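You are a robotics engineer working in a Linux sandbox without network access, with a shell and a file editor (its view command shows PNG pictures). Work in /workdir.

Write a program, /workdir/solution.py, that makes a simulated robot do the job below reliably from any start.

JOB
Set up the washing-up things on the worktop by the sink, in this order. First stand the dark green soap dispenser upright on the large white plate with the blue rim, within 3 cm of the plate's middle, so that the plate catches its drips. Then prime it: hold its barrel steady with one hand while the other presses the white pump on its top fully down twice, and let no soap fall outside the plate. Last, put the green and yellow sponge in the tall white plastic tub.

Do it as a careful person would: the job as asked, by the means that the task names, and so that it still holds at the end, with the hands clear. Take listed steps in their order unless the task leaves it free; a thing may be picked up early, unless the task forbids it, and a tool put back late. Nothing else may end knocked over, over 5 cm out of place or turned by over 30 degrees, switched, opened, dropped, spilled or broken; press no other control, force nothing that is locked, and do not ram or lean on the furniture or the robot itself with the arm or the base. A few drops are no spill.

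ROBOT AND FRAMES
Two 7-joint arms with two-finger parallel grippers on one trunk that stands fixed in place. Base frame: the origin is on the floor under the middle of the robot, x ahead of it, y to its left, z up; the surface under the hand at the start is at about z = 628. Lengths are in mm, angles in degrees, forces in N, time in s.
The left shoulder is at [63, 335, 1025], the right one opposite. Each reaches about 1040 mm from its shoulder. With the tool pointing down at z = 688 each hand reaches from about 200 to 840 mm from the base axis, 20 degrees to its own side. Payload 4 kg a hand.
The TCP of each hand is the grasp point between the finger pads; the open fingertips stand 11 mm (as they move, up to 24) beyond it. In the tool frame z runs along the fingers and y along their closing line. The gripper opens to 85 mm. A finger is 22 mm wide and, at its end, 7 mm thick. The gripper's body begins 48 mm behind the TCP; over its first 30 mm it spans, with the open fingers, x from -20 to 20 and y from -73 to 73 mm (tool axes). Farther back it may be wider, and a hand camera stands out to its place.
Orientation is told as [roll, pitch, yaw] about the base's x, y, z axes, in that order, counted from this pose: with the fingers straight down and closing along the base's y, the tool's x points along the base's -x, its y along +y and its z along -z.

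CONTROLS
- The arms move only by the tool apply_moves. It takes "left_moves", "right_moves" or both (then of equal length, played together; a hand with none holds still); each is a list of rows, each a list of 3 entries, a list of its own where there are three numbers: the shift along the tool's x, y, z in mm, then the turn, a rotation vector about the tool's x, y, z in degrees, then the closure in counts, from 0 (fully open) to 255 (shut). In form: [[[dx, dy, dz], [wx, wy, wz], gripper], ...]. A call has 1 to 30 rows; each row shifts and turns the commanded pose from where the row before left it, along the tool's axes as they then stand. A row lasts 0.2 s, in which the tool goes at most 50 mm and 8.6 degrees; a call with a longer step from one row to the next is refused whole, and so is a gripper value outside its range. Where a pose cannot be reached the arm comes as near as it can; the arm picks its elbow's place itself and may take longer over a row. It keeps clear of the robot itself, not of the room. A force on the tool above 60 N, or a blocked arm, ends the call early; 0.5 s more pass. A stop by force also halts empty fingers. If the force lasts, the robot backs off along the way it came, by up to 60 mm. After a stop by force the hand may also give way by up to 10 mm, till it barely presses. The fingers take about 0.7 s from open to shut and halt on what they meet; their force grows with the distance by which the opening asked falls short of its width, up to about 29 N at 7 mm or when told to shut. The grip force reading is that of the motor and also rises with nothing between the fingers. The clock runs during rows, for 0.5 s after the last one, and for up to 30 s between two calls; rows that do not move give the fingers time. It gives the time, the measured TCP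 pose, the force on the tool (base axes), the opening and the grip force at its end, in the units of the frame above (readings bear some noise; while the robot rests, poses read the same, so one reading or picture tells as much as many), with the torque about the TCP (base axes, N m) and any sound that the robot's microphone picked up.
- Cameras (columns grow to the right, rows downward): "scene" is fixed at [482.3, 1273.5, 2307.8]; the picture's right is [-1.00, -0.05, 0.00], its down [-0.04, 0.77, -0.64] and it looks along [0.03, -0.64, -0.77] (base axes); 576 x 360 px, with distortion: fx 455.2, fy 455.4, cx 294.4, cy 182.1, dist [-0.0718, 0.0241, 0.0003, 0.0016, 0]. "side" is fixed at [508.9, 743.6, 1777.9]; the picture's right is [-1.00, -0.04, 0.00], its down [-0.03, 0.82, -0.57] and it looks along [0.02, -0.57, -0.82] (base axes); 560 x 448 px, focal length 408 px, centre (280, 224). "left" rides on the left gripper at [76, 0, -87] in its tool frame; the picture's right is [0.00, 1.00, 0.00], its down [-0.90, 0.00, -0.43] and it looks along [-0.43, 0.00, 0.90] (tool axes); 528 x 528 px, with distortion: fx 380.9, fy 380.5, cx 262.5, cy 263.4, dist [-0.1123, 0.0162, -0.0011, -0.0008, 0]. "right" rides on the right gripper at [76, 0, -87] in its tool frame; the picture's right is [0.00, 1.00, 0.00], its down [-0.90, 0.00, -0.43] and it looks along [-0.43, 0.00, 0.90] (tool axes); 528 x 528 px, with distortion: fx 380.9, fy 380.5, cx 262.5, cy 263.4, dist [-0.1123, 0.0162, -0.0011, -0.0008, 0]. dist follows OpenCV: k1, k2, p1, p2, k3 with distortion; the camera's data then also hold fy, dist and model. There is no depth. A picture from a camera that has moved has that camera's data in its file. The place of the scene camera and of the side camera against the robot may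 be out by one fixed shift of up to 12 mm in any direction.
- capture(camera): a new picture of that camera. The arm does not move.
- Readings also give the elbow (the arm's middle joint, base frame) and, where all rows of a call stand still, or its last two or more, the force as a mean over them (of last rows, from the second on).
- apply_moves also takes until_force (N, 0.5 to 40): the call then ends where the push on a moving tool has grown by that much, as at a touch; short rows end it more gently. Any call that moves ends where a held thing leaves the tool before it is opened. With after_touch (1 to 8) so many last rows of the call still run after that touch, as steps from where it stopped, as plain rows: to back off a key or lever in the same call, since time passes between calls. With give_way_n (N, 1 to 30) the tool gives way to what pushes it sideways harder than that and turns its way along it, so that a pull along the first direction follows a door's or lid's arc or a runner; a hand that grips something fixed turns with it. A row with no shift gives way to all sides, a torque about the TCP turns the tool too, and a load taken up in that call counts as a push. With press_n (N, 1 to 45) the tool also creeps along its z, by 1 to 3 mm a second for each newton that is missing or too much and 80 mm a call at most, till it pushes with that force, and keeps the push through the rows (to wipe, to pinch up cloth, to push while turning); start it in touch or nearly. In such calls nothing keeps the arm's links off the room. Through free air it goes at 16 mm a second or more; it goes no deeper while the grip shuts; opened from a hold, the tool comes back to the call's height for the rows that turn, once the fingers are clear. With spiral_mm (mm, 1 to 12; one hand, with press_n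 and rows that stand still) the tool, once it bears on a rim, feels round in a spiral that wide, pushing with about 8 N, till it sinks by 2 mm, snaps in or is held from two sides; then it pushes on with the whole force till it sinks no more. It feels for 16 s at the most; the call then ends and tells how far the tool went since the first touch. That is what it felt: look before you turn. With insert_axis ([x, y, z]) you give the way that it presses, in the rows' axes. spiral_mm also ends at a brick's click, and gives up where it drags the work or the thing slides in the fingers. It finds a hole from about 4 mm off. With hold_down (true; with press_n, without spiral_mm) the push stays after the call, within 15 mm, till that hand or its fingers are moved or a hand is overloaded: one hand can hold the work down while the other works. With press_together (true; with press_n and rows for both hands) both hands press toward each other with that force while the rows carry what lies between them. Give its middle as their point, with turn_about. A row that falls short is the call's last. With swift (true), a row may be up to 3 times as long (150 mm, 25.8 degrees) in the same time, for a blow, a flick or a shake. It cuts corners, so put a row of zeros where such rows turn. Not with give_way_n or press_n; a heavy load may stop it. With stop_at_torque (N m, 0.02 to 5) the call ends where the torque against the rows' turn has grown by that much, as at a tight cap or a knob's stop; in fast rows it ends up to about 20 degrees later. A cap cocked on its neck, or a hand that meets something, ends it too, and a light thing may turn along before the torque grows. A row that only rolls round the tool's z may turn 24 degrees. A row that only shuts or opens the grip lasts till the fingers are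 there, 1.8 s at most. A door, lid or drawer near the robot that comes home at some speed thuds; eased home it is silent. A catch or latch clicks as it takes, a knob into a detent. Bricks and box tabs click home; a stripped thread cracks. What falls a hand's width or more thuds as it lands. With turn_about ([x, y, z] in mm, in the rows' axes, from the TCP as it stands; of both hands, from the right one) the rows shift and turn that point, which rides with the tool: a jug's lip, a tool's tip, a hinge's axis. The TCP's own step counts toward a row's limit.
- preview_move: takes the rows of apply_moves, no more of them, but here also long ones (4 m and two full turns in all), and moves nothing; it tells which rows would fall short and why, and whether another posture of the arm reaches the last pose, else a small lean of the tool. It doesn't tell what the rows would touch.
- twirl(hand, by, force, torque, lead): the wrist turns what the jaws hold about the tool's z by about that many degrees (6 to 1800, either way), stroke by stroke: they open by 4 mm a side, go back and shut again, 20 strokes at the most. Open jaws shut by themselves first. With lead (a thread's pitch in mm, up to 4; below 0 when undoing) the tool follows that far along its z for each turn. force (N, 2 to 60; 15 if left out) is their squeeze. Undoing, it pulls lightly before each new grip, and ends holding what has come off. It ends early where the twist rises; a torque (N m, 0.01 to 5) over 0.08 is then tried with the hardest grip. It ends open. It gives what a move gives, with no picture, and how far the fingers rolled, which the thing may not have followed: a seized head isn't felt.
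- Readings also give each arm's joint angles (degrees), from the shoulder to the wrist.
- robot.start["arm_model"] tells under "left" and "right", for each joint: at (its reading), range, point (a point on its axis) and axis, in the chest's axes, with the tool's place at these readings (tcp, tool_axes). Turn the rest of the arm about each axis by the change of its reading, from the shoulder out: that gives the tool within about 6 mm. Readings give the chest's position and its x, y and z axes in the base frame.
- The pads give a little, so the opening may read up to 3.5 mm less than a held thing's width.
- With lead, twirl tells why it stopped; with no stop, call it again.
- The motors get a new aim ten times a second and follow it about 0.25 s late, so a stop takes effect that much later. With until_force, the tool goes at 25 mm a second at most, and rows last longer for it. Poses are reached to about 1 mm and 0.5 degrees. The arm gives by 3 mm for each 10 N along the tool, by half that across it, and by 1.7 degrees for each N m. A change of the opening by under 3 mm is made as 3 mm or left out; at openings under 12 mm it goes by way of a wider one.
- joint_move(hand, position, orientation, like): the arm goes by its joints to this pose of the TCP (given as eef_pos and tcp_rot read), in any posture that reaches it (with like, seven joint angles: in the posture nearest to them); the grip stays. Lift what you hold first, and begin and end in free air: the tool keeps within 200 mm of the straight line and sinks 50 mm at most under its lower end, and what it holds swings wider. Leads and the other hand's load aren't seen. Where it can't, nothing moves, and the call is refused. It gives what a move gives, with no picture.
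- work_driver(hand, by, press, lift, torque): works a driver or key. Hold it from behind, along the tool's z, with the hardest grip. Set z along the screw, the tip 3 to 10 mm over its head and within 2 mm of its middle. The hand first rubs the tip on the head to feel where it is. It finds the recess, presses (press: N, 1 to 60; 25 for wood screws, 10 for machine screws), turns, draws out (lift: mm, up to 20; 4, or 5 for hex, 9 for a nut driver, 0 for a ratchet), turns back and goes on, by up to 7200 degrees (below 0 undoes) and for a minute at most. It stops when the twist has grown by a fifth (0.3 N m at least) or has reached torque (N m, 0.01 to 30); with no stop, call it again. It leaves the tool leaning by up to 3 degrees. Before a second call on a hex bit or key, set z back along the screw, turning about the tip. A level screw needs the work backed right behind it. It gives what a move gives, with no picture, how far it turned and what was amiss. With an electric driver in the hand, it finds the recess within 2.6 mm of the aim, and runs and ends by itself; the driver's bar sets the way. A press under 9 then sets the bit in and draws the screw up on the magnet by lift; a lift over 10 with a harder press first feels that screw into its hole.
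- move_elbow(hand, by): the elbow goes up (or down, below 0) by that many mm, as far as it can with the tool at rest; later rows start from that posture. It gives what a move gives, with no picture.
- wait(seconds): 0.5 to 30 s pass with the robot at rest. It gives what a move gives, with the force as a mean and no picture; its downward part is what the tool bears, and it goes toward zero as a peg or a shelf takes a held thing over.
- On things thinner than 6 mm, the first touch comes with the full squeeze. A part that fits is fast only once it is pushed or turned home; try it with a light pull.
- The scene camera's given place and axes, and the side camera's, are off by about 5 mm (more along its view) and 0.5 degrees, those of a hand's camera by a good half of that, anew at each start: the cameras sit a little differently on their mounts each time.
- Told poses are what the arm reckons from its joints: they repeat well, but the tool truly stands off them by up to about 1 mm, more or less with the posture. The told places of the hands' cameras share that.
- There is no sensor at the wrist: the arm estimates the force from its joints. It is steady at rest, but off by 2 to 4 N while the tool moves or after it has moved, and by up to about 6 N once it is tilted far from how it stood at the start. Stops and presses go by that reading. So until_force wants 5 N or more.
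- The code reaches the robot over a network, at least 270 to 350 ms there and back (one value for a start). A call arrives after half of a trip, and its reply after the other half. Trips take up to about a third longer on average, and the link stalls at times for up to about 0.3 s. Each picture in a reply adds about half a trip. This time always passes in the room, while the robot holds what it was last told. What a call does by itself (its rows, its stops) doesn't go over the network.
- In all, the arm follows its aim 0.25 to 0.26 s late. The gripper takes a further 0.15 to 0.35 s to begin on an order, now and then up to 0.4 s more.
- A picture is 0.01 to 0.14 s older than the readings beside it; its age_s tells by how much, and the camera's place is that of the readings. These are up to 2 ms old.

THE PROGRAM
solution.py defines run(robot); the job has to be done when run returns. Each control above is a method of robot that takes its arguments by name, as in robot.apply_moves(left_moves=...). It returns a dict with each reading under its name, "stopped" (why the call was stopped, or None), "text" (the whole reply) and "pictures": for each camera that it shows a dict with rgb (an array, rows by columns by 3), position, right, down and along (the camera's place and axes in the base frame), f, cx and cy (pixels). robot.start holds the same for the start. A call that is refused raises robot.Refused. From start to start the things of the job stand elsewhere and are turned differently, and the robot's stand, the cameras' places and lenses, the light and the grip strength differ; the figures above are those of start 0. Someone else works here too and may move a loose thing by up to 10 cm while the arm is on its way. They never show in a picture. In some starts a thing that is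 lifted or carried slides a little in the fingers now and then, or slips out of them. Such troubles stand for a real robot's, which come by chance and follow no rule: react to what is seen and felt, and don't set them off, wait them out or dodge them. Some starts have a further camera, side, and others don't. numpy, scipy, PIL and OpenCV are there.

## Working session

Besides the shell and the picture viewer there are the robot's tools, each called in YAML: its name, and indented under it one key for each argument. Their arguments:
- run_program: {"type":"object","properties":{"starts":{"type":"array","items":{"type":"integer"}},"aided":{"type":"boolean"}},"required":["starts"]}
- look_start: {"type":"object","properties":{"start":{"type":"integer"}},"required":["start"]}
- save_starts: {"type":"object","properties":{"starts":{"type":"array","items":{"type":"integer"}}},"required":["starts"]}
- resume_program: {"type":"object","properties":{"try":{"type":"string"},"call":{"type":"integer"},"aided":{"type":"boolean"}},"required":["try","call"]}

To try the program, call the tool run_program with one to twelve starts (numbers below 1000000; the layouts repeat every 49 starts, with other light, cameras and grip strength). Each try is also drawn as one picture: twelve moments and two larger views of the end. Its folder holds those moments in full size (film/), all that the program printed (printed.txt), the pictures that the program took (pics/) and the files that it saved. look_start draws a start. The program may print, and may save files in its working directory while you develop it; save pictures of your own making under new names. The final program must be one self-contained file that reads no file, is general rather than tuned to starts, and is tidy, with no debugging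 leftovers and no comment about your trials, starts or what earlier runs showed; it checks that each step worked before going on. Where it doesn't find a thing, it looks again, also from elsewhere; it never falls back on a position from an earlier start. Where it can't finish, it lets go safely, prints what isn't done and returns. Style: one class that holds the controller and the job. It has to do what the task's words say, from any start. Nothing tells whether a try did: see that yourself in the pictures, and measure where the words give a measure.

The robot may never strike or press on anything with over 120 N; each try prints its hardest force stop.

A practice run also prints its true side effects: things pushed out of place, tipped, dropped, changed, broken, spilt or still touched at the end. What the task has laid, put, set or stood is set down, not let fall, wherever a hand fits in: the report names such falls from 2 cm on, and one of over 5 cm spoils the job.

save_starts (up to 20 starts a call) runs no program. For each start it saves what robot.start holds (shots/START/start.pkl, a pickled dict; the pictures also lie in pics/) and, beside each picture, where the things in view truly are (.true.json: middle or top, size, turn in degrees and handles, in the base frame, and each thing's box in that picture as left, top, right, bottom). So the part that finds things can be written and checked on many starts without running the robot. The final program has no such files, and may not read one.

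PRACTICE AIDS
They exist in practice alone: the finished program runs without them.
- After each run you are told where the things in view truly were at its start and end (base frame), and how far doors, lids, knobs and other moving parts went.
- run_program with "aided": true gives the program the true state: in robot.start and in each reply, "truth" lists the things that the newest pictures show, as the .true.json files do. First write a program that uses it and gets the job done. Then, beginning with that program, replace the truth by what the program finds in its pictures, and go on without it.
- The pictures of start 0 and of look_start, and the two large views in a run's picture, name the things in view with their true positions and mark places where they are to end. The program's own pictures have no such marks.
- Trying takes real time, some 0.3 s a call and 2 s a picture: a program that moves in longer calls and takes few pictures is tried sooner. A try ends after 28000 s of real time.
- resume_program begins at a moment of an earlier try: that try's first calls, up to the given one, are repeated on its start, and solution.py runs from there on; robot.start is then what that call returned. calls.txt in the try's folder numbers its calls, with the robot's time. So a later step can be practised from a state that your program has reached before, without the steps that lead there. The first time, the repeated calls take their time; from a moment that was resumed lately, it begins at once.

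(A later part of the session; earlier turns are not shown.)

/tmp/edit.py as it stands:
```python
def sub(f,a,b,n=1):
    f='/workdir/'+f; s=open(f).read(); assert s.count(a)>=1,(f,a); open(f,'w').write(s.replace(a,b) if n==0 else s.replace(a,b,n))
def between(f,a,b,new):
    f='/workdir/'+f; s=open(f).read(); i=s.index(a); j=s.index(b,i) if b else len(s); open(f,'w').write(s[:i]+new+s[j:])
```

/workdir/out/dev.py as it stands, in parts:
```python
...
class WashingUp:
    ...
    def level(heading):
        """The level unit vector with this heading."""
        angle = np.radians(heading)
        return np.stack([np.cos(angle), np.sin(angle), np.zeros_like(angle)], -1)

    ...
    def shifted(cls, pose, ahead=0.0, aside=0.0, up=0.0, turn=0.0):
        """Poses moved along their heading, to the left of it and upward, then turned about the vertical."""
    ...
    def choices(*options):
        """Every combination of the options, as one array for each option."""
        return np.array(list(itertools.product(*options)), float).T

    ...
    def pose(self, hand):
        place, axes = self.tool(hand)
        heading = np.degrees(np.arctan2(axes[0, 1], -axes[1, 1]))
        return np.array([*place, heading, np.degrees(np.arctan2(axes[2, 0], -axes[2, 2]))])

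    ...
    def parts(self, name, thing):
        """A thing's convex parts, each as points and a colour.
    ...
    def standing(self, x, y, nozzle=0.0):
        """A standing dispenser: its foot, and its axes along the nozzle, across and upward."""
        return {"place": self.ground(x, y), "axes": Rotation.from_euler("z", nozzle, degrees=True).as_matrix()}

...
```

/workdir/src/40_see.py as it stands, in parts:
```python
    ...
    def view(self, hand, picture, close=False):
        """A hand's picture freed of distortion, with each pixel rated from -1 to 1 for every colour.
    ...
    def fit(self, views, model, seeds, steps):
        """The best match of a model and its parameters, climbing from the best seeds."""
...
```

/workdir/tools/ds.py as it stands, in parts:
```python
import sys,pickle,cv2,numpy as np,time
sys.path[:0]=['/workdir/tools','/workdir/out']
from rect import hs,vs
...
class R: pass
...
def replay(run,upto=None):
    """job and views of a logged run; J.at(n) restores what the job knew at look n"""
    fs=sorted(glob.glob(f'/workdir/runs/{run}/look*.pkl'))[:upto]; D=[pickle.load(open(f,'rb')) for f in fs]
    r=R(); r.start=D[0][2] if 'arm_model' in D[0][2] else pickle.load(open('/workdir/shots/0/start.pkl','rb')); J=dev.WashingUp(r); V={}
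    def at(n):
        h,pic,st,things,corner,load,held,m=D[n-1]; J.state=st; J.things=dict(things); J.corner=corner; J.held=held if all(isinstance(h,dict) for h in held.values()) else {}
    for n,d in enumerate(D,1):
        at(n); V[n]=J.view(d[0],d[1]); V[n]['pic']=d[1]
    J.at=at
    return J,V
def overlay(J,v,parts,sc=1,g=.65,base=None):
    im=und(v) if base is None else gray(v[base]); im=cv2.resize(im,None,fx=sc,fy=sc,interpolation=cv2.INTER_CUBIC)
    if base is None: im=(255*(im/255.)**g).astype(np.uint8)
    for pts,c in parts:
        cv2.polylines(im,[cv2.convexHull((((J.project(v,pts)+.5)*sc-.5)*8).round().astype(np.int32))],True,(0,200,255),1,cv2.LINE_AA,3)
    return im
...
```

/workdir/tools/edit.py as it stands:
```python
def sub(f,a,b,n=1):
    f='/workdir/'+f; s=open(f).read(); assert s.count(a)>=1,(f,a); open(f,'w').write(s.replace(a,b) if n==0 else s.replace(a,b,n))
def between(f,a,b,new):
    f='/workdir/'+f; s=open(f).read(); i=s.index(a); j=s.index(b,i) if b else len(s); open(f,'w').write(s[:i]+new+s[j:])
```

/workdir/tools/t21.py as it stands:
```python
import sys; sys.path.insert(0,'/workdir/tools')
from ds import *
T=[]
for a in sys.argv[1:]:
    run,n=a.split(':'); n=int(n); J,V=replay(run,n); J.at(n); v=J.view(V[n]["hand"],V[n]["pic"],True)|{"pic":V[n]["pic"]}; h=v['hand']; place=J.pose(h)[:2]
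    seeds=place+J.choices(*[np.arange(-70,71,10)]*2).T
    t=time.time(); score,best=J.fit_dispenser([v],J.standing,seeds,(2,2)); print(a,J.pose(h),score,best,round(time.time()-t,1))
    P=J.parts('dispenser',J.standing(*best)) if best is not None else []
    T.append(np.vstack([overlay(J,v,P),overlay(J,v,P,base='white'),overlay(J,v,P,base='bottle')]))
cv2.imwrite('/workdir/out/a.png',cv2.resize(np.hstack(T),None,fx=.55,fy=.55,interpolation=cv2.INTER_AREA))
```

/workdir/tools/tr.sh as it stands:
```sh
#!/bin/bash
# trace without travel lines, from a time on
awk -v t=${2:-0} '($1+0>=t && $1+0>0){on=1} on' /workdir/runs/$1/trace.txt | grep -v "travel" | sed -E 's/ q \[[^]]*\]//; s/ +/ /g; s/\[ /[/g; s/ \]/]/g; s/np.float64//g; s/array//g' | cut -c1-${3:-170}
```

run_program:
  starts: [26,12,8,3]
  aided: true

```text
start 26: the program ran to its end; ended at 944 s after 377 calls; force stops 0; side effects: used small plate tipped; used small plate was pushed out of place; picture: runs/038_start26/film.png
truly, at the start (base frame, mm): dish soap dispenser middle [771.0, -149.0, 875.0], turned -114.0 degrees; dinner plate middle [528.0, 401.0, 824.0], turned -80.0 degrees; soap pump middle [762.0, -145.0, 965.0], slid to -0.0 (shut 0.0, open 14.0); sponge middle [291.0, 323.0, 826.0]; white tub middle [675.0, 150.0, 875.0], turned 178.0 degrees; sink tap spout middle [692.0, -512.0, 1154.0], turned to 0.0 degrees (shut 0.0, open 60.0); muddy lime middle [382.0, 110.0, 829.0], turned -90.0 degrees; muddy lime middle [332.0, 50.0, 828.0], turned -90.0 degrees; dish brush middle [350.0, 560.0, 830.0], turned -85.0 degrees
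truly, at the end (base frame, mm): dish soap dispenser middle [541.0, -292.0, 689.0], turned 162.0 degrees; dinner plate middle [528.0, 401.0, 824.0], turned -80.0 degrees; soap pump middle [544.0, -283.0, 779.0], slid to -0.0 (shut 0.0, open 14.0); sponge middle [291.0, 323.0, 826.0]; white tub middle [675.0, 150.0, 875.0], turned 178.0 degrees; dish brush middle [350.0, 560.0, 830.0], turned -85.0 degrees; muddy lime middle [381.0, 110.0, 829.0], turned -87.0 degrees; sink tap spout middle [692.0, -512.0, 1154.0], turned to 0.0 degrees (shut 0.0, open 60.0); muddy lime middle [332.0, 50.0, 828.0], turned -90.0 degrees; bag of lemons middle [744.0, -248.0, 1236.0], turned -90.0 degrees
truly, parts that move: soap pump slides from 0 (shut) to 14 (open) mm: -0 at the start, -0 to -0 on the way, -0 at the end; sink tap spout turns from 0 (shut) to 60 (open) degrees: 0 at the start, 0 to 0 on the way, 0 at the end; sink tap lever turns from 0 (shut) to 40 (open) degrees: -0 at the start, -0 to -0 on the way, -0 at the end; middle window handle turns from 0 (shut) to 90 (open) degrees: 0 at the start, 0 to 0 on the way, 0 at the end; left window handle turns from 0 (shut) to 90 (open) degrees: 0 at the start, 0 to 0 on the way, 0 at the end
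Setback: the right hand did not get through (SIMULATED DROP).
Setback: the dispenser was not found.
Setback: the dispenser was not found.
Setback: the dispenser was not found.
Setback: the dispenser was not found.
Setback: the dispenser was not found.
Setback: the dispenser was not found.
Setback: the dispenser was not found.
Setback: the dispenser was not found.
Setback: the dispenser was not found.
Setback: the dispenser was not found.
Setback: the dispenser was not found.
Setback: the dispenser was not found.
Setback: the dispenser was not found.
Not finished: the dispenser is not on the plate; the dispenser is not primed; the sponge is not in the tub.

start 12: the program ran to its end; ended at 423 s after 197 calls; force stops 0; side effects: none; picture: runs/038_start12/film.png
truly, at the start (base frame, mm): dish soap dispenser middle [827.0, -139.0, 875.0], turned 142.0 degrees; dinner plate middle [595.0, 449.0, 824.0], turned -2.0 degrees; soap pump middle [833.0, -132.0, 965.0], slid to -0.0 (shut 0.0, open 14.0); sponge middle [562.0, 206.0, 826.0]; white tub middle [805.0, 174.0, 875.0], turned -90.0 degrees; muddy lime middle [420.0, 194.0, 828.0], turned -90.0 degrees; muddy lime middle [470.0, 254.0, 829.0], turned -90.0 degrees; dish brush middle [400.0, 510.0, 830.0], turned -85.0 degrees; sink tap spout middle [742.0, -562.0, 1154.0], turned to 0.0 degrees (shut 0.0, open 60.0); tall glass middle [700.0, 163.0, 868.0], turned -90.0 degrees
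truly, at the end (base frame, mm): dish soap dispenser middle [593.0, 447.0, 879.0], turned -151.0 degrees; dinner plate middle [595.0, 449.0, 824.0], turned -2.0 degrees; soap pump middle [588.0, 455.0, 969.0], slid to -0.0 (shut 0.0, open 14.0); sponge middle [815.0, 171.0, 861.0]; white tub middle [805.0, 174.0, 875.0], turned -90.0 degrees; opened fish sauce bottle cap middle [770.0, 610.0, 1004.0], turned -90.0 degrees; dish brush middle [400.0, 510.0, 830.0], turned -85.0 degrees; muddy lime middle [470.0, 254.0, 829.0], turned -90.0 degrees; opened fish sauce bottle middle [770.0, 610.0, 910.0], turned -90.0 degrees; muddy lime middle [420.0, 194.0, 828.0], turned -90.0 degrees; tall glass middle [700.0, 163.0, 868.0], turned -90.0 degrees; mung bean jar lid middle [760.0, 730.0, 915.0], turned -90.0 degrees
truly, parts that move: soap pump slides from 0 (shut) to 14 (open) mm: -0 at the start, -0 to 14 on the way, -0 at the end; sink tap spout turns from 0 (shut) to 60 (open) degrees: 0 at the start, 0 to 0 on the way, 0 at the end; sink tap lever turns from 0 (shut) to 40 (open) degrees: -0 at the start, -0 to -0 on the way, -0 at the end; top window-side drawer slides from 0 (shut) to 360 (open) mm: -0 at the start, -0 to -0 on the way, -0 at the end; tomato ketchup bottle flip lid turns from 0 (shut) to 150 (open) degrees: -0 at the start, -0 to -0 on the way, -0 at the end
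Setback: the right hand did not get through (SIMULATED DROP).
Setback: the right hand did not get through (SIMULATED DROP).
Setback: the right hand did not get through (SIMULATED DROP).
Stroke 1: the pump went down by 14.9 mm, to its stop.
Stroke 2: the pump went down by 15.1 mm, to its stop.
Done: the primed dispenser stands 5 mm from the plate's middle, and the sponge is in the tub.

start 8: the program ran to its end; ended at 1311 s after 476 calls; force stops 0; side effects: soap tipped; used small plate was pushed out of place; picture: runs/038_start8/film.png
truly, at the start (base frame, mm): dish soap dispenser middle [767.0, -201.0, 875.0], turned 83.0 degrees; dinner plate middle [529.0, 426.0, 824.0], turned -74.0 degrees; soap pump middle [776.0, -202.0, 965.0], slid to -0.0 (shut 0.0, open 14.0); sponge middle [534.0, 125.0, 826.0]; white tub middle [760.0, 151.0, 875.0], turned 90.0 degrees; sink tap spout middle [692.0, -562.0, 1154.0], turned to 0.0 degrees (shut 0.0, open 60.0); muddy lime middle [420.0, 120.0, 829.0], turned -90.0 degrees; muddy lime middle [370.0, 60.0, 828.0], turned -90.0 degrees
truly, at the end (base frame, mm): dish soap dispenser middle [425.0, -398.0, 668.0], turned -77.0 degrees; dinner plate middle [529.0, 426.0, 824.0], turned -74.0 degrees; soap pump middle [504.0, -352.0, 673.0], slid to -0.0 (shut 0.0, open 14.0); sponge middle [534.0, 125.0, 826.0]; white tub middle [760.0, 151.0, 875.0], turned 90.0 degrees; dish brush middle [350.0, 510.0, 830.0], turned -85.0 degrees; muddy lime middle [420.0, 120.0, 829.0], turned -90.0 degrees; muddy lime middle [370.0, 60.0, 828.0], turned -90.0 degrees; bag of lemons middle [744.0, -298.0, 1236.0], turned -90.0 degrees; sink tap spout middle [692.0, -562.0, 1154.0], turned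 to 0.0 degrees (shut 0.0, open 60.0)
truly, parts that move: soap pump slides from 0 (shut) to 14 (open) mm: -0 at the start, -0 to -0 on the way, -0 at the end; sink tap spout turns from 0 (shut) to 60 (open) degrees: 0 at the start, 0 to 0 on the way, 0 at the end; sink tap lever turns from 0 (shut) to 40 (open) degrees: -0 at the start, -0 to -0 on the way, -0 at the end; top window-side drawer slides from 0 (shut) to 360 (open) mm: -0 at the start, -0 to -0 on the way, -0 at the end
Setback: the right hand did not get through (SIMULATED DROP).
Setback: the right hand did not get through (SIMULATED DROP).
Setback: the right hand did not get through (SIMULATED DROP).
Setback: the dispenser has fallen over.
Setback: the dispenser was not found.
Setback: the dispenser was not found.
Setback: the dispenser was not found.
Setback: the dispenser was not found.
Setback: the dispenser was not found.
Setback: the dispenser was not found.
Setback: the dispenser was not found.
Setback: the dispenser was not found.
Setback: the dispenser was not found.
Setback: the dispenser was not found.
Not finished: the dispenser is not on the plate; the dispenser is not primed; the sponge is not in the tub.

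start 3: the program ran to its end; ended at 252 s after 109 calls; force stops 0; side effects: soap tipped; picture: runs/038_start3/film.png
truly, at the start (base frame, mm): dish soap dispenser middle [764.0, -154.0, 875.0], turned -134.0 degrees; dinner plate middle [587.0, 340.0, 824.0], turned -179.0 degrees; soap pump middle [757.0, -148.0, 965.0], slid to -0.0 (shut 0.0, open 14.0); sponge middle [284.0, 208.0, 826.0]; white tub middle [755.0, 55.0, 875.0], turned -90.0 degrees; sink tap spout middle [692.0, -562.0, 1154.0], turned to 0.0 degrees (shut 0.0, open 60.0); muddy lime middle [420.0, 135.0, 829.0], turned -90.0 degrees; muddy lime middle [370.0, 75.0, 828.0], turned -90.0 degrees
truly, at the end (base frame, mm): dish soap dispenser middle [574.0, 52.0, 847.0], turned 162.0 degrees; dinner plate middle [587.0, 340.0, 824.0], turned -179.0 degrees; soap pump middle [589.0, 142.0, 841.0], slid to -0.0 (shut 0.0, open 14.0); sponge middle [284.0, 208.0, 826.0]; white tub middle [755.0, 55.0, 875.0], turned -90.0 degrees; dish brush middle [350.0, 510.0, 830.0], turned -85.0 degrees; muddy lime middle [420.0, 135.0, 829.0], turned -90.0 degrees; muddy lime middle [370.0, 75.0, 828.0], turned -90.0 degrees; bag of lemons middle [744.0, -298.0, 1236.0], turned -90.0 degrees; sink tap spout middle [692.0, -562.0, 1154.0], turned to 0.0 degrees (shut 0.0, open 60.0)
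truly, parts that move: soap pump slides from 0 (shut) to 14 (open) mm: -0 at the start, -0 to -0 on the way, -0 at the end; sink tap spout turns from 0 (shut) to 60 (open) degrees: 0 at the start, 0 to 0 on the way, 0 at the end; sink tap lever turns from 0 (shut) to 40 (open) degrees: -0 at the start, -0 to -0 on the way, -0 at the end; top window-side drawer slides from 0 (shut) to 360 (open) mm: -0 at the start, -0 to -0 on the way, -0 at the end
Setback: the right hand did not get through (SIMULATED DROP).
Setback: the dispenser has fallen over.
Setback: no way to stand the dispenser up.
Setback: no way to stand the dispenser up.
Setback: no way to stand the dispenser up.
Setback: no way to stand the dispenser up.
Setback: no way to stand the dispenser up.
Setback: no way to stand the dispenser up.
Setback: no way to stand the dispenser up.
Setback: no way to stand the dispenser up.
Setback: no way to stand the dispenser up.
Setback: no way to stand the dispenser up.
Setback: no way to stand the dispenser up.
Setback: no way to stand the dispenser up.
Not finished: the dispenser is not on the plate; the dispenser is not primed; the sponge is not in the tub.
```

```bash
cd /workdir && for s in 26 8 3 12; do echo == $s; tools/tr.sh 038_start$s 0 150 | grep -E -B1 -A9 "^RECOVER.*SIMUL" | grep -vE "set_gap l|^look|^--|RECOVER|find plate|on plate|recover/let_go" | head -26; done; python tools/t21.py $(for s in 26 8 3 12; do grep -B3 "  dropped" runs/038_start$s/trace.txt | grep ^look | awk -v s=$s '{print "038_start" s ":" $2}'; done)
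```

```text
== 26
78.2 carry/slide/call r [489.5 92.5 936.9 44.1 71.1] F [-1.5, -0.2, 1.0] g 28.5 21.1 stopped in row 5 (right hand): the held thing left the tool; the 
79.8 let_go/set_gap/call r [489.8 92.7 936.5 44. 71.1] F [-0.3, 0.3, -2.1] g 85.2 0.1 
 TRUE 11 [450. 94. 873.] -113.0
 dropped [0.39, 0.44] [455.4 95.6 810.] 155
82.4 let_go/set_gap/call l [477. 393.4 1146. 8. 14.9] F [1.6, -0.1, -2.8] g 85.2 0.0 
83.5 let_go/set_gap/call r [489.7 92.8 936.4 44. 71.1] F [-0.6, 0.5, -1.9] g 85.2 0.1 
85.3 back_off/slide/call r [489.6 92.1 936.5 44. 71.5] F [1.3, -0.8, -0.9] g 85.2 0.0 
 TRUE 12 [541. -292. 689.] 162.0
== 8
72.5 carry/slide/call r [484.1 -29.6 927.9 -2.7 70.2] F [-2.1, 1.8, 5.7] g 42.7 1.1 stopped in row 5 (right hand): the held thing left the tool; the c
74.1 let_go/set_gap/call r [484.4 -29.8 925.3 -2.7 69.5] F [-3.9, 1.2, 0.0] g 85.0 0.0 
 TRUE 11 [492. -29. 871.] 56.0
 dropped [0.67, 0.71] [494.1 -29.1 810.] -35
76.6 let_go/set_gap/call l [477.8 417.6 1146.6 11.1 15.2] F [-0.3, 0.4, -1.3] g 85.0 0.0 
77.7 let_go/set_gap/call r [484.3 -29.8 925.3 -2.7 69.5] F [-4.0, 1.1, 0.0] g 85.0 0.0 
80.2 back_off/slide/call r [443.7 -28.5 950.6 -2.7 69.2] F [-0.9, 3.0, 1.6] g 85.0 0.0 
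 TRUE 12 [492. -29. 871.] 56.0
136.8 carry/slide/call r [515.1 14.2 931.7 3.2 71.3] F [0.0, 1.3, 6.5] g 27.3 44.8 
139.1 let_go/set_gap/call r [515. 14.7 931.8 3.3 71.3] F [-1.4, 1.8, -1.2] g 84.7 0.0 
 TRUE 17 [511. 15. 871.] 80.0
 dropped [0.5, 0.54] [514.9 14.6 810.] -11
142.0 let_go/set_gap/call l [477.3 417.3 1146.5 11.3 15.2] F [-2.5, -0.2, -1.6] g 85.0 0.1 
143.0 let_go/set_gap/call r [515. 14.7 931.8 3.3 71.3] F [-1.4, 1.8, -1.2] g 84.7 0.0 
145.5 back_off/slide/call r [473.8 12. 951.3 3.2 71.] F [1.4, 3.0, 0.9] g 84.7 0.1 
148.4 back_off/slide/call l [477.3 417.3 1146.5 11.3 15.2] F [-2.5, -0.3, -1.6] g 85.0 0.0 
149.4 back_off/slide/call r [474.6 13. 956.5 3.2 71.] F [-1.9, -0.6, -0.1] g 84.7 0.1 
203.2 carry/slide/call r [511.9 37.2 948.2 16.6 70.6] F [-1.7, 0.7, 1.8] g 16.1 39.2 
205.2 let_go/set_gap/call r [512.1 37.1 946.7 16.5 70.2] F [-2.1, 2.8, -3.1] g 85.0 0.1 
 TRUE 23 [505. -12. 875.] 90.0
 dropped [0.41, 0.46] [510.2 -0.3 810.] 0
207.8 let_go/set_gap/call l [477.1 417.4 1146. 11.3 15.] F [-2.3, 1.2, -1.9] g 85.0 0.1 
208.8 let_go/set_gap/call r [511.9 37.2 947.2 16.5 70.3] F [-2.0, 2.9, -3.1] g 85.0 0.0 
212.4 back_off/slide/call r [518.9 14.6 1016.2 16.5 70.3] F [-1.1, 0.5, -4.6] g 85.0 0.0 
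 TRUE 24 [284. -384. 1072.] 84.0
== 3
76.7 carry/slide/call r [561. -28.8 923.7 43.7 69.4] F [-2.8, 0.3, -2.2] g 31.5 1.7 stopped in row 5 (right hand): the held thing left the tool; the c
78.7 let_go/set_gap/call r [560.8 -28.6 923.8 43.7 69.4] F [-2.4, 0.2, -1.9] g 85.1 0.1 
 TRUE 11 [574. 52. 847.] 162.0
 dropped [0.29, 0.34] [562. 51.9 810.] -166
81.4 let_go/set_gap/call l [535.3 338.7 1146.3 0.3 15.2] F [1.1, 3.4, -1.8] g 85.1 0.0 
82.5 let_go/set_gap/call r [560.8 -28.6 923.8 43.7 69.4] F [-2.4, 0.2, -1.9] g 85.1 0.0 
85.1 back_off/slide/call r [531.7 -56.4 924.2 43.6 69.4] F [0.0, 0.8, -3.2] g 85.1 0.1 
 TRUE 12 [574. 52. 847.] 162.0
== 12
71.8 carry/slide/call r [653.4 12.7 927.8 28.1 70.5] F [1.5, -2.9, 3.3] g 40.3 3.2 stopped in row 5 (right hand): the held thing left the tool; the co
74.2 let_go/set_gap/call r [655.5 13. 933.9 28.1 71.1] F [-1.7, 0.9, -0.9] g 84.8 0.1 
 TRUE 11 [658. 14. 871.] 163.0
 dropped [0.51, 0.47] [658.9 14.7 810.] 26
76.9 let_go/set_gap/call l [546.7 437.2 1146.3 12. 15.1] F [0.5, -1.8, 1.9] g 85.1 0.0 
78.0 let_go/set_gap/call r [655.5 13. 934. 28.1 71.1] F [-1.7, 0.9, -0.9] g 84.8 0.1 
80.5 back_off/slide/call r [617.5 -7.2 949. 28.1 69.8] F [0.6, -0.6, -1.6] g 84.8 0.1 
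83.4 back_off/slide/call l [546.7 437.2 1146.3 12. 15.1] F [0.2, -2.0, 2.1] g 85.1 0.2 
84.4 back_off/slide/call r [619.7 -6.1 958.8 28.1 71.2] F [0.1, 0.2, -2.2] g 84.8 0.1 
126.2 carry/slide/call r [624.9 62.7 913.1 21.5 70.5] F [-1.3, -0.9, -3.9] g 71.5 39.0 
129.2 carry/slide/call r [625.1 62.4 902.7 21.5 70.9] F [0.3, -1.1, 0.3] g 71.5 40.1 
130.3 carry/slide/call r [625.2 62.1 902.6 21.5 71.] F [-1.7, -2.6, 6.1] g 71.5 39.6 
131.7 set_down/slide/call r [624.9 63.2 902.8 21.4 70.9] F [0.8, 0.1, -1.6] g 71.5 39.7 stopped in row 3 (right hand): the force on the tool changed b
133.1 set_down/slide/call r [624.4 62.9 902.8 21.4 70.5] F [1.9, -1.0, -1.3] g 71.5 39.7 stopped in row 3 (right hand): the force on the tool changed 
134.2 let_go/set_gap/call l [546.5 437.8 1146.4 11.8 15.] F [-0.1, 0.4, 1.7] g 85.1 0.0 
135.6 let_go/set_gap/call r [624.5 63. 903.5 21.4 70.1] F [0.8, 0.0, -0.6] g 84.8 0.1 
139.1 back_off/slide/call r [549.4 33.5 903.4 21.4 70.1] F [0.6, -0.7, -0.5] g 84.8 0.1 
 TRUE 17 [629. 63. 871.] 177.0
180.7 carry/slide/call r [602.2 104.2 937.9 29.6 70.8] F [0.2, -2.1, 6.9] g 28.0 34.7 
182.9 let_go/set_gap/call r [602.5 104.3 937.5 29.6 70.7] F [-0.7, 0.0, -1.6] g 85.1 0.0 
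 TRUE 22 [615. 111. 871.] 177.0
 dropped [0.5, 0.6] [615.9 112.4 810.] 87
185.6 let_go/set_gap/call l [546.5 438.4 1146.2 12.1 14.9] F [-0.3, -0.1, 0.6] g 85.1 0.1 
186.6 let_go/set_gap/call r [602.5 104.3 937.6 29.6 70.7] F [-0.6, 0.0, -1.6] g 85.1 0.1 
 TRUE 23 [615. 111. 871.] 177.0
038_start26:11 [ 476.8  393.9 1146.4    8.1   15.1] 0.2644414841469644 [512.9 446.  146.8] 0.4
038_start8:11 [484.8 -92.9 998.9 -14.5  65. ] 0.21481121161198083 [ 507.5 -140.   -84.4] 0.6
038_start8:17 [ 382.5  351.1 1123.1    2.4   25.2] 0.29326967820867855 [458.  360.9 165.7] 0.3
038_start8:23 [ 477.6  417.5 1146.3   11.4   15.1] 0.27187971502568775 [ 495.1  469.2 -187.1] 0.4
038_start3:11 [560.8 -28.6 923.8  43.7  69.4] 0.3461996611330036 [ 560.4   49.1 -171.7] 0.8
038_start12:11 [655.5  13.  933.9  28.1  71.1] 0.48132722499506486 [658.3  14.   30. ] 1.1
038_start12:22 [602.5 104.3 937.5  29.6  70.7] 0.5982107261695648 [615.4 112.3  86.5] 0.9
```

View /workdir/out/a.png

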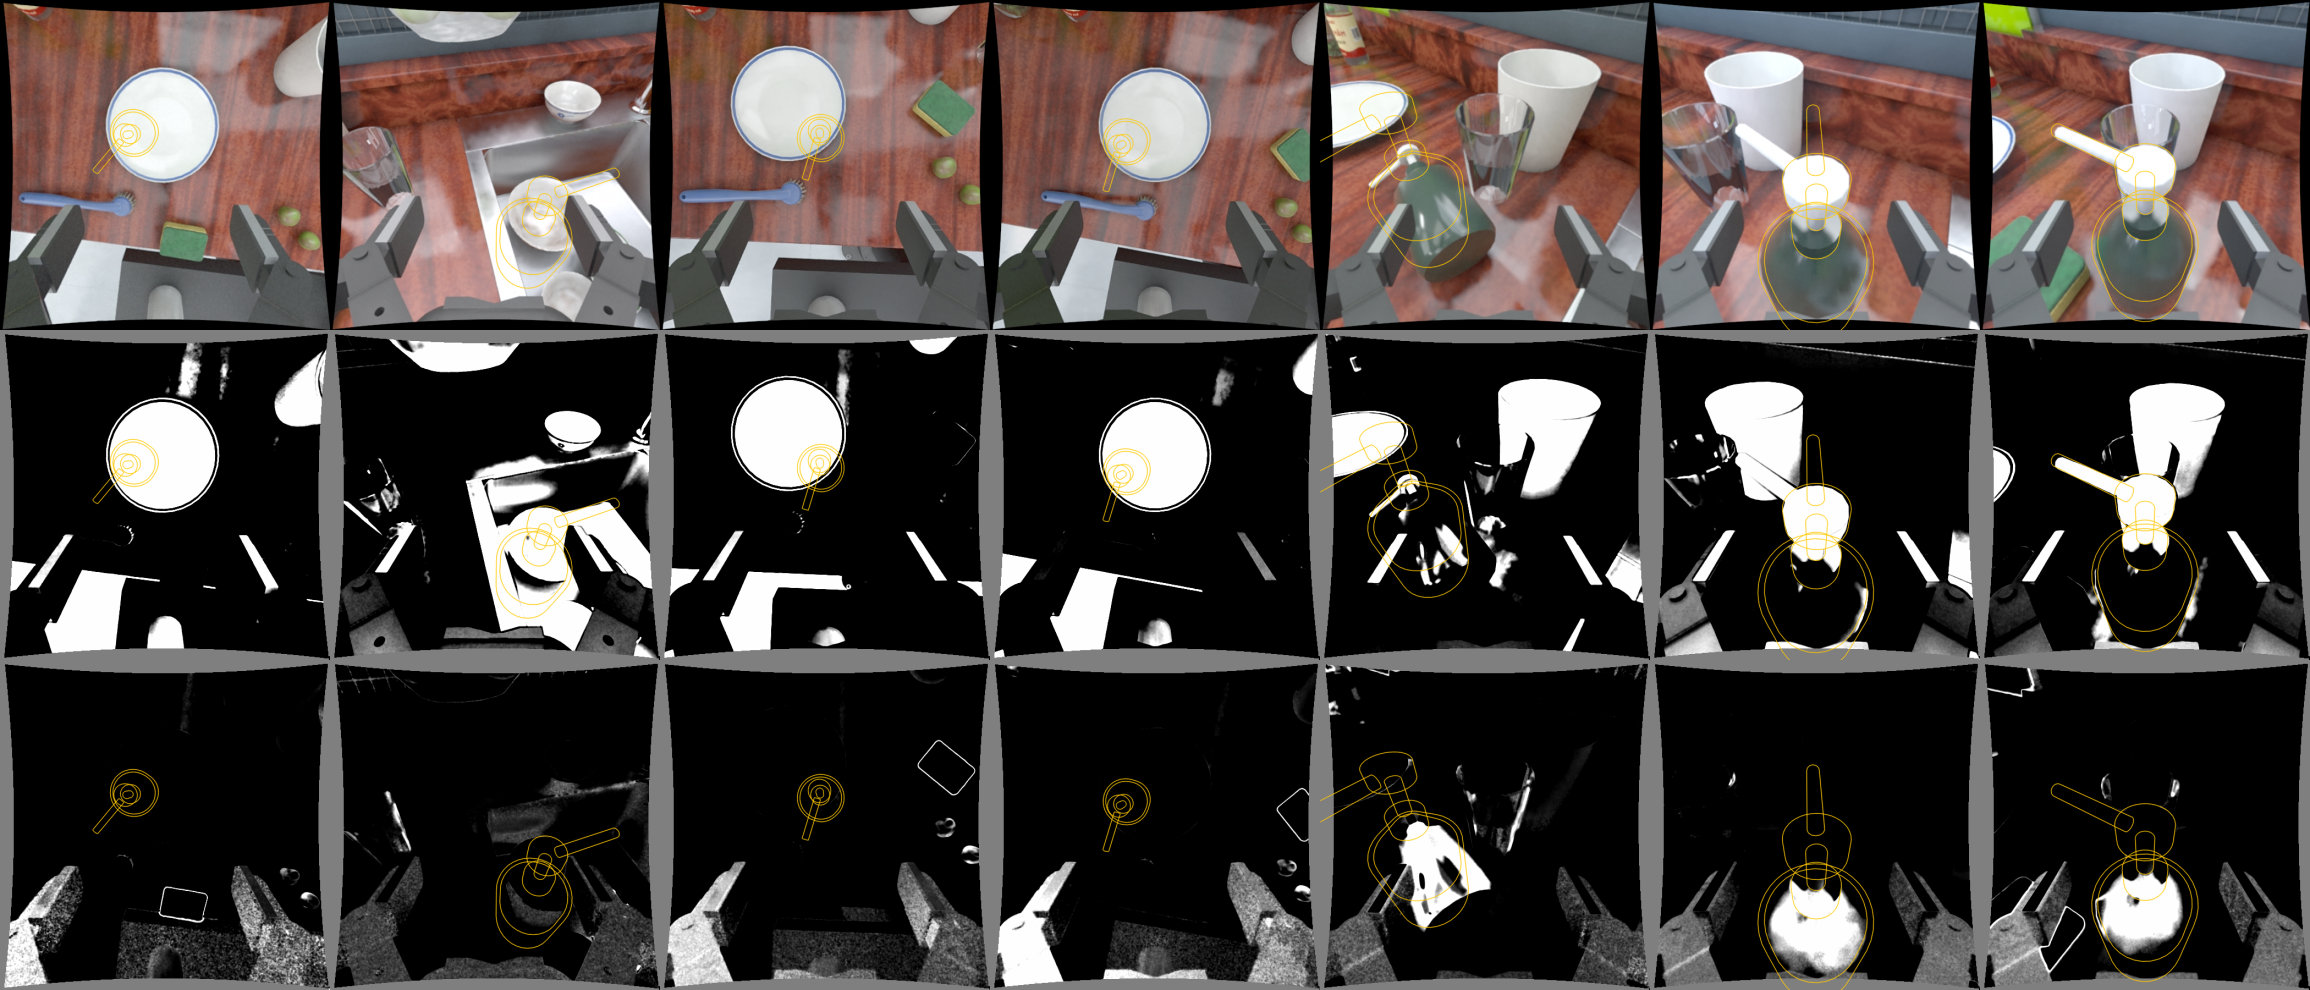

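```bash
cd /workdir && python - <<'E'
import sys; sys.path.insert(0,'/workdir/tools')
from edit import *
sub('tools/ds.py',"fs=sorted(glob.glob(f'/workdir/runs/{run}/look*.pkl'))[:upto]","fs=sorted(glob.glob(f'/workdir/runs/{run}/look*.pkl'),key=lambda f:int(f.split('look')[-1][:-4]))[:upto]")
E
cat > tools/t21.py <<'E'
import sys; sys.path.insert(0,'/workdir/tools')
from ds import *
T=[]
for a in sys.argv[1:]:
    run,n=a.split(':'); n=int(n); J,V=replay(run,n); J.at(n); v=J.view(V[n]["hand"],V[n]["pic"],True)|{"pic":V[n]["pic"]}; h=v['hand']; pose=J.pose(h)
    ahead,aside=J.choices(np.arange(-40,21,6),np.arange(-42,43,6)); seeds=J.shifted(np.tile(pose,(len(ahead),1)),ahead,aside)[:,:2]
    out=[]
    for sl in (slice(0,5),slice(4,5)):
        score,best=J.fit([v],lambda x,y:J.parts('dispenser',J.standing(x,y))[sl],seeds,(4,4))
        out.append((round(float(score),2),best,best is not None and (best-pose[:2])@J.level(pose[3]+np.array([0,90]))[:,:2].T))
        if sl.start==0: P=J.parts('dispenser',J.standing(*best))[:5] if best is not None else []
    print(a,*out[0],'|',*out[1])
    T.append(overlay(J,v,P))
T+=[T[0]*0]*(-len(T)%4)
cv2.imwrite('/workdir/out/a.png',cv2.resize(np.vstack([np.hstack(T[i:i+4]) for i in range(0,len(T),4)]),None,fx=.55,fy=.55,interpolation=cv2.INTER_AREA))
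E
python tools/t21.py 037_start1055:1 038_start26:11 038_start8:11 038_start8:17 038_start8:23 038_start3:11 038_start12:11 038_start12:22
```

```text
037_start1055:1 0.24 [415.3 170.4] [-24.8  25.1] | 0.67 [415.3 166.5] [-27.2  22. ]
038_start26:11 0.39 [455.5  95.6] [-22.6  25.9] | 0.74 [455.5  95.3] [-22.9  25.7]
038_start8:11 0.67 [494.  -29.4] [9.6 0.8] | 0.66 [494.  -29.3] [9.6 1. ]
038_start8:17 0.5 [515.1  14.5] [ 0.1 -0.2] | 0.66 [513.4  14.1] [-1.6 -0.5]
038_start8:23 0.41 [509.7  -0.1] [-12.8 -35. ] | 0.74 [509.6  -0.2] [-13.  -35.1]
038_start3:11 0.2 [580.1  27.4] [52.6 27.1] | 0.32 [600.9 -35.4] [ 24.3 -32.7]
038_start12:11 0.52 [658.4  14.6] [3.3 0. ] | 0.62 [657.8  14.3] [2.6 0.1]
038_start12:22 0.5 [615.4 112.4] [15.2  0.7] | 0.5 [613.9 111.5] [13.4  0.6]
```

View /workdir/out/a.png

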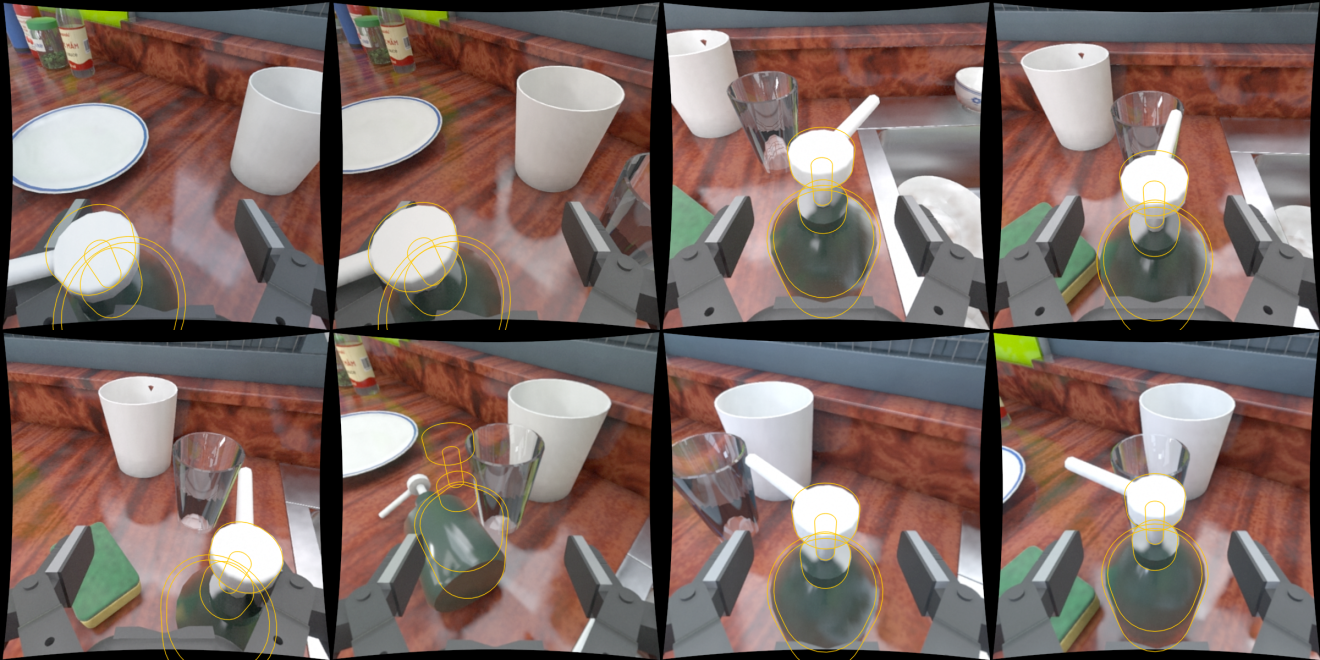

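```bash
cd /workdir; ls; ls src tools out | head -120; md5sum solution.py out/final_v3.py; wc -l src/*
```

```text
out
pics
runs
shots
solution.py
src
start0
tools
out:
a.png
b.png
casts.pkl
dev.py
dev_old.py
final.py
final_v1.py
final_v2.py
final_v3.py
l1.txt
lanes_new.npy
lanes_old.npy
log.pkl
m1.png
m2.png
m3.png
off.txt
off1.txt
off2.txt
off_a.txt
off_b.txt
plate1037.png
solution_011.py
sv.png
sv2.png
sv3.png
sv5.png
sv6.png
sv7.png
t13.pkl

src:
00_head.py
10_kin.py
20_room.py
30_move.py
40_see.py
45_find.py
50_job.py

tools:
base.py
build.sh
crop.py
cs.py
dbg.py
dbg_drop.py
dbg_res.py
dbg_sp.py
drift.py
ds.py
e.py
e1.py
e2.py
e3.py
edit.py
end.py
fake.py
gl.py
lay.py
lk.py
mkres.py
mont.py
mp.py
off.py
rect.py
reg.py
sl.py
summ.py
sv.py
sv2.py
t1.py
t10.py
t11.py
t12.py
t13.py
t14.py
t15.py
t16.py
t17.py
t18.py
t19.py
t193.py
t2.py
t20.py
t21.py
t3.py
t4.py
t5.py
t52.py
t6.py
t7.py
t8.py
t9.py
tlie.py
tlie2.py
tly.py
tr.sh
v1.py
v2.py
v3.py
v4.py
v5.py
v6.py
x_lie.py
x_sag.py
x_slip.py
a6a35920b36466c1093f07942d5e3b2b  solution.py
6934ce48cc1c1484d4ac1d68a64307c5  out/final_v3.py
  108 src/00_head.py
  140 src/10_kin.py
  126 src/20_room.py
  231 src/30_move.py
  192 src/40_see.py
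  154 src/45_find.py
  581 src/50_job.py
 1532 total
```

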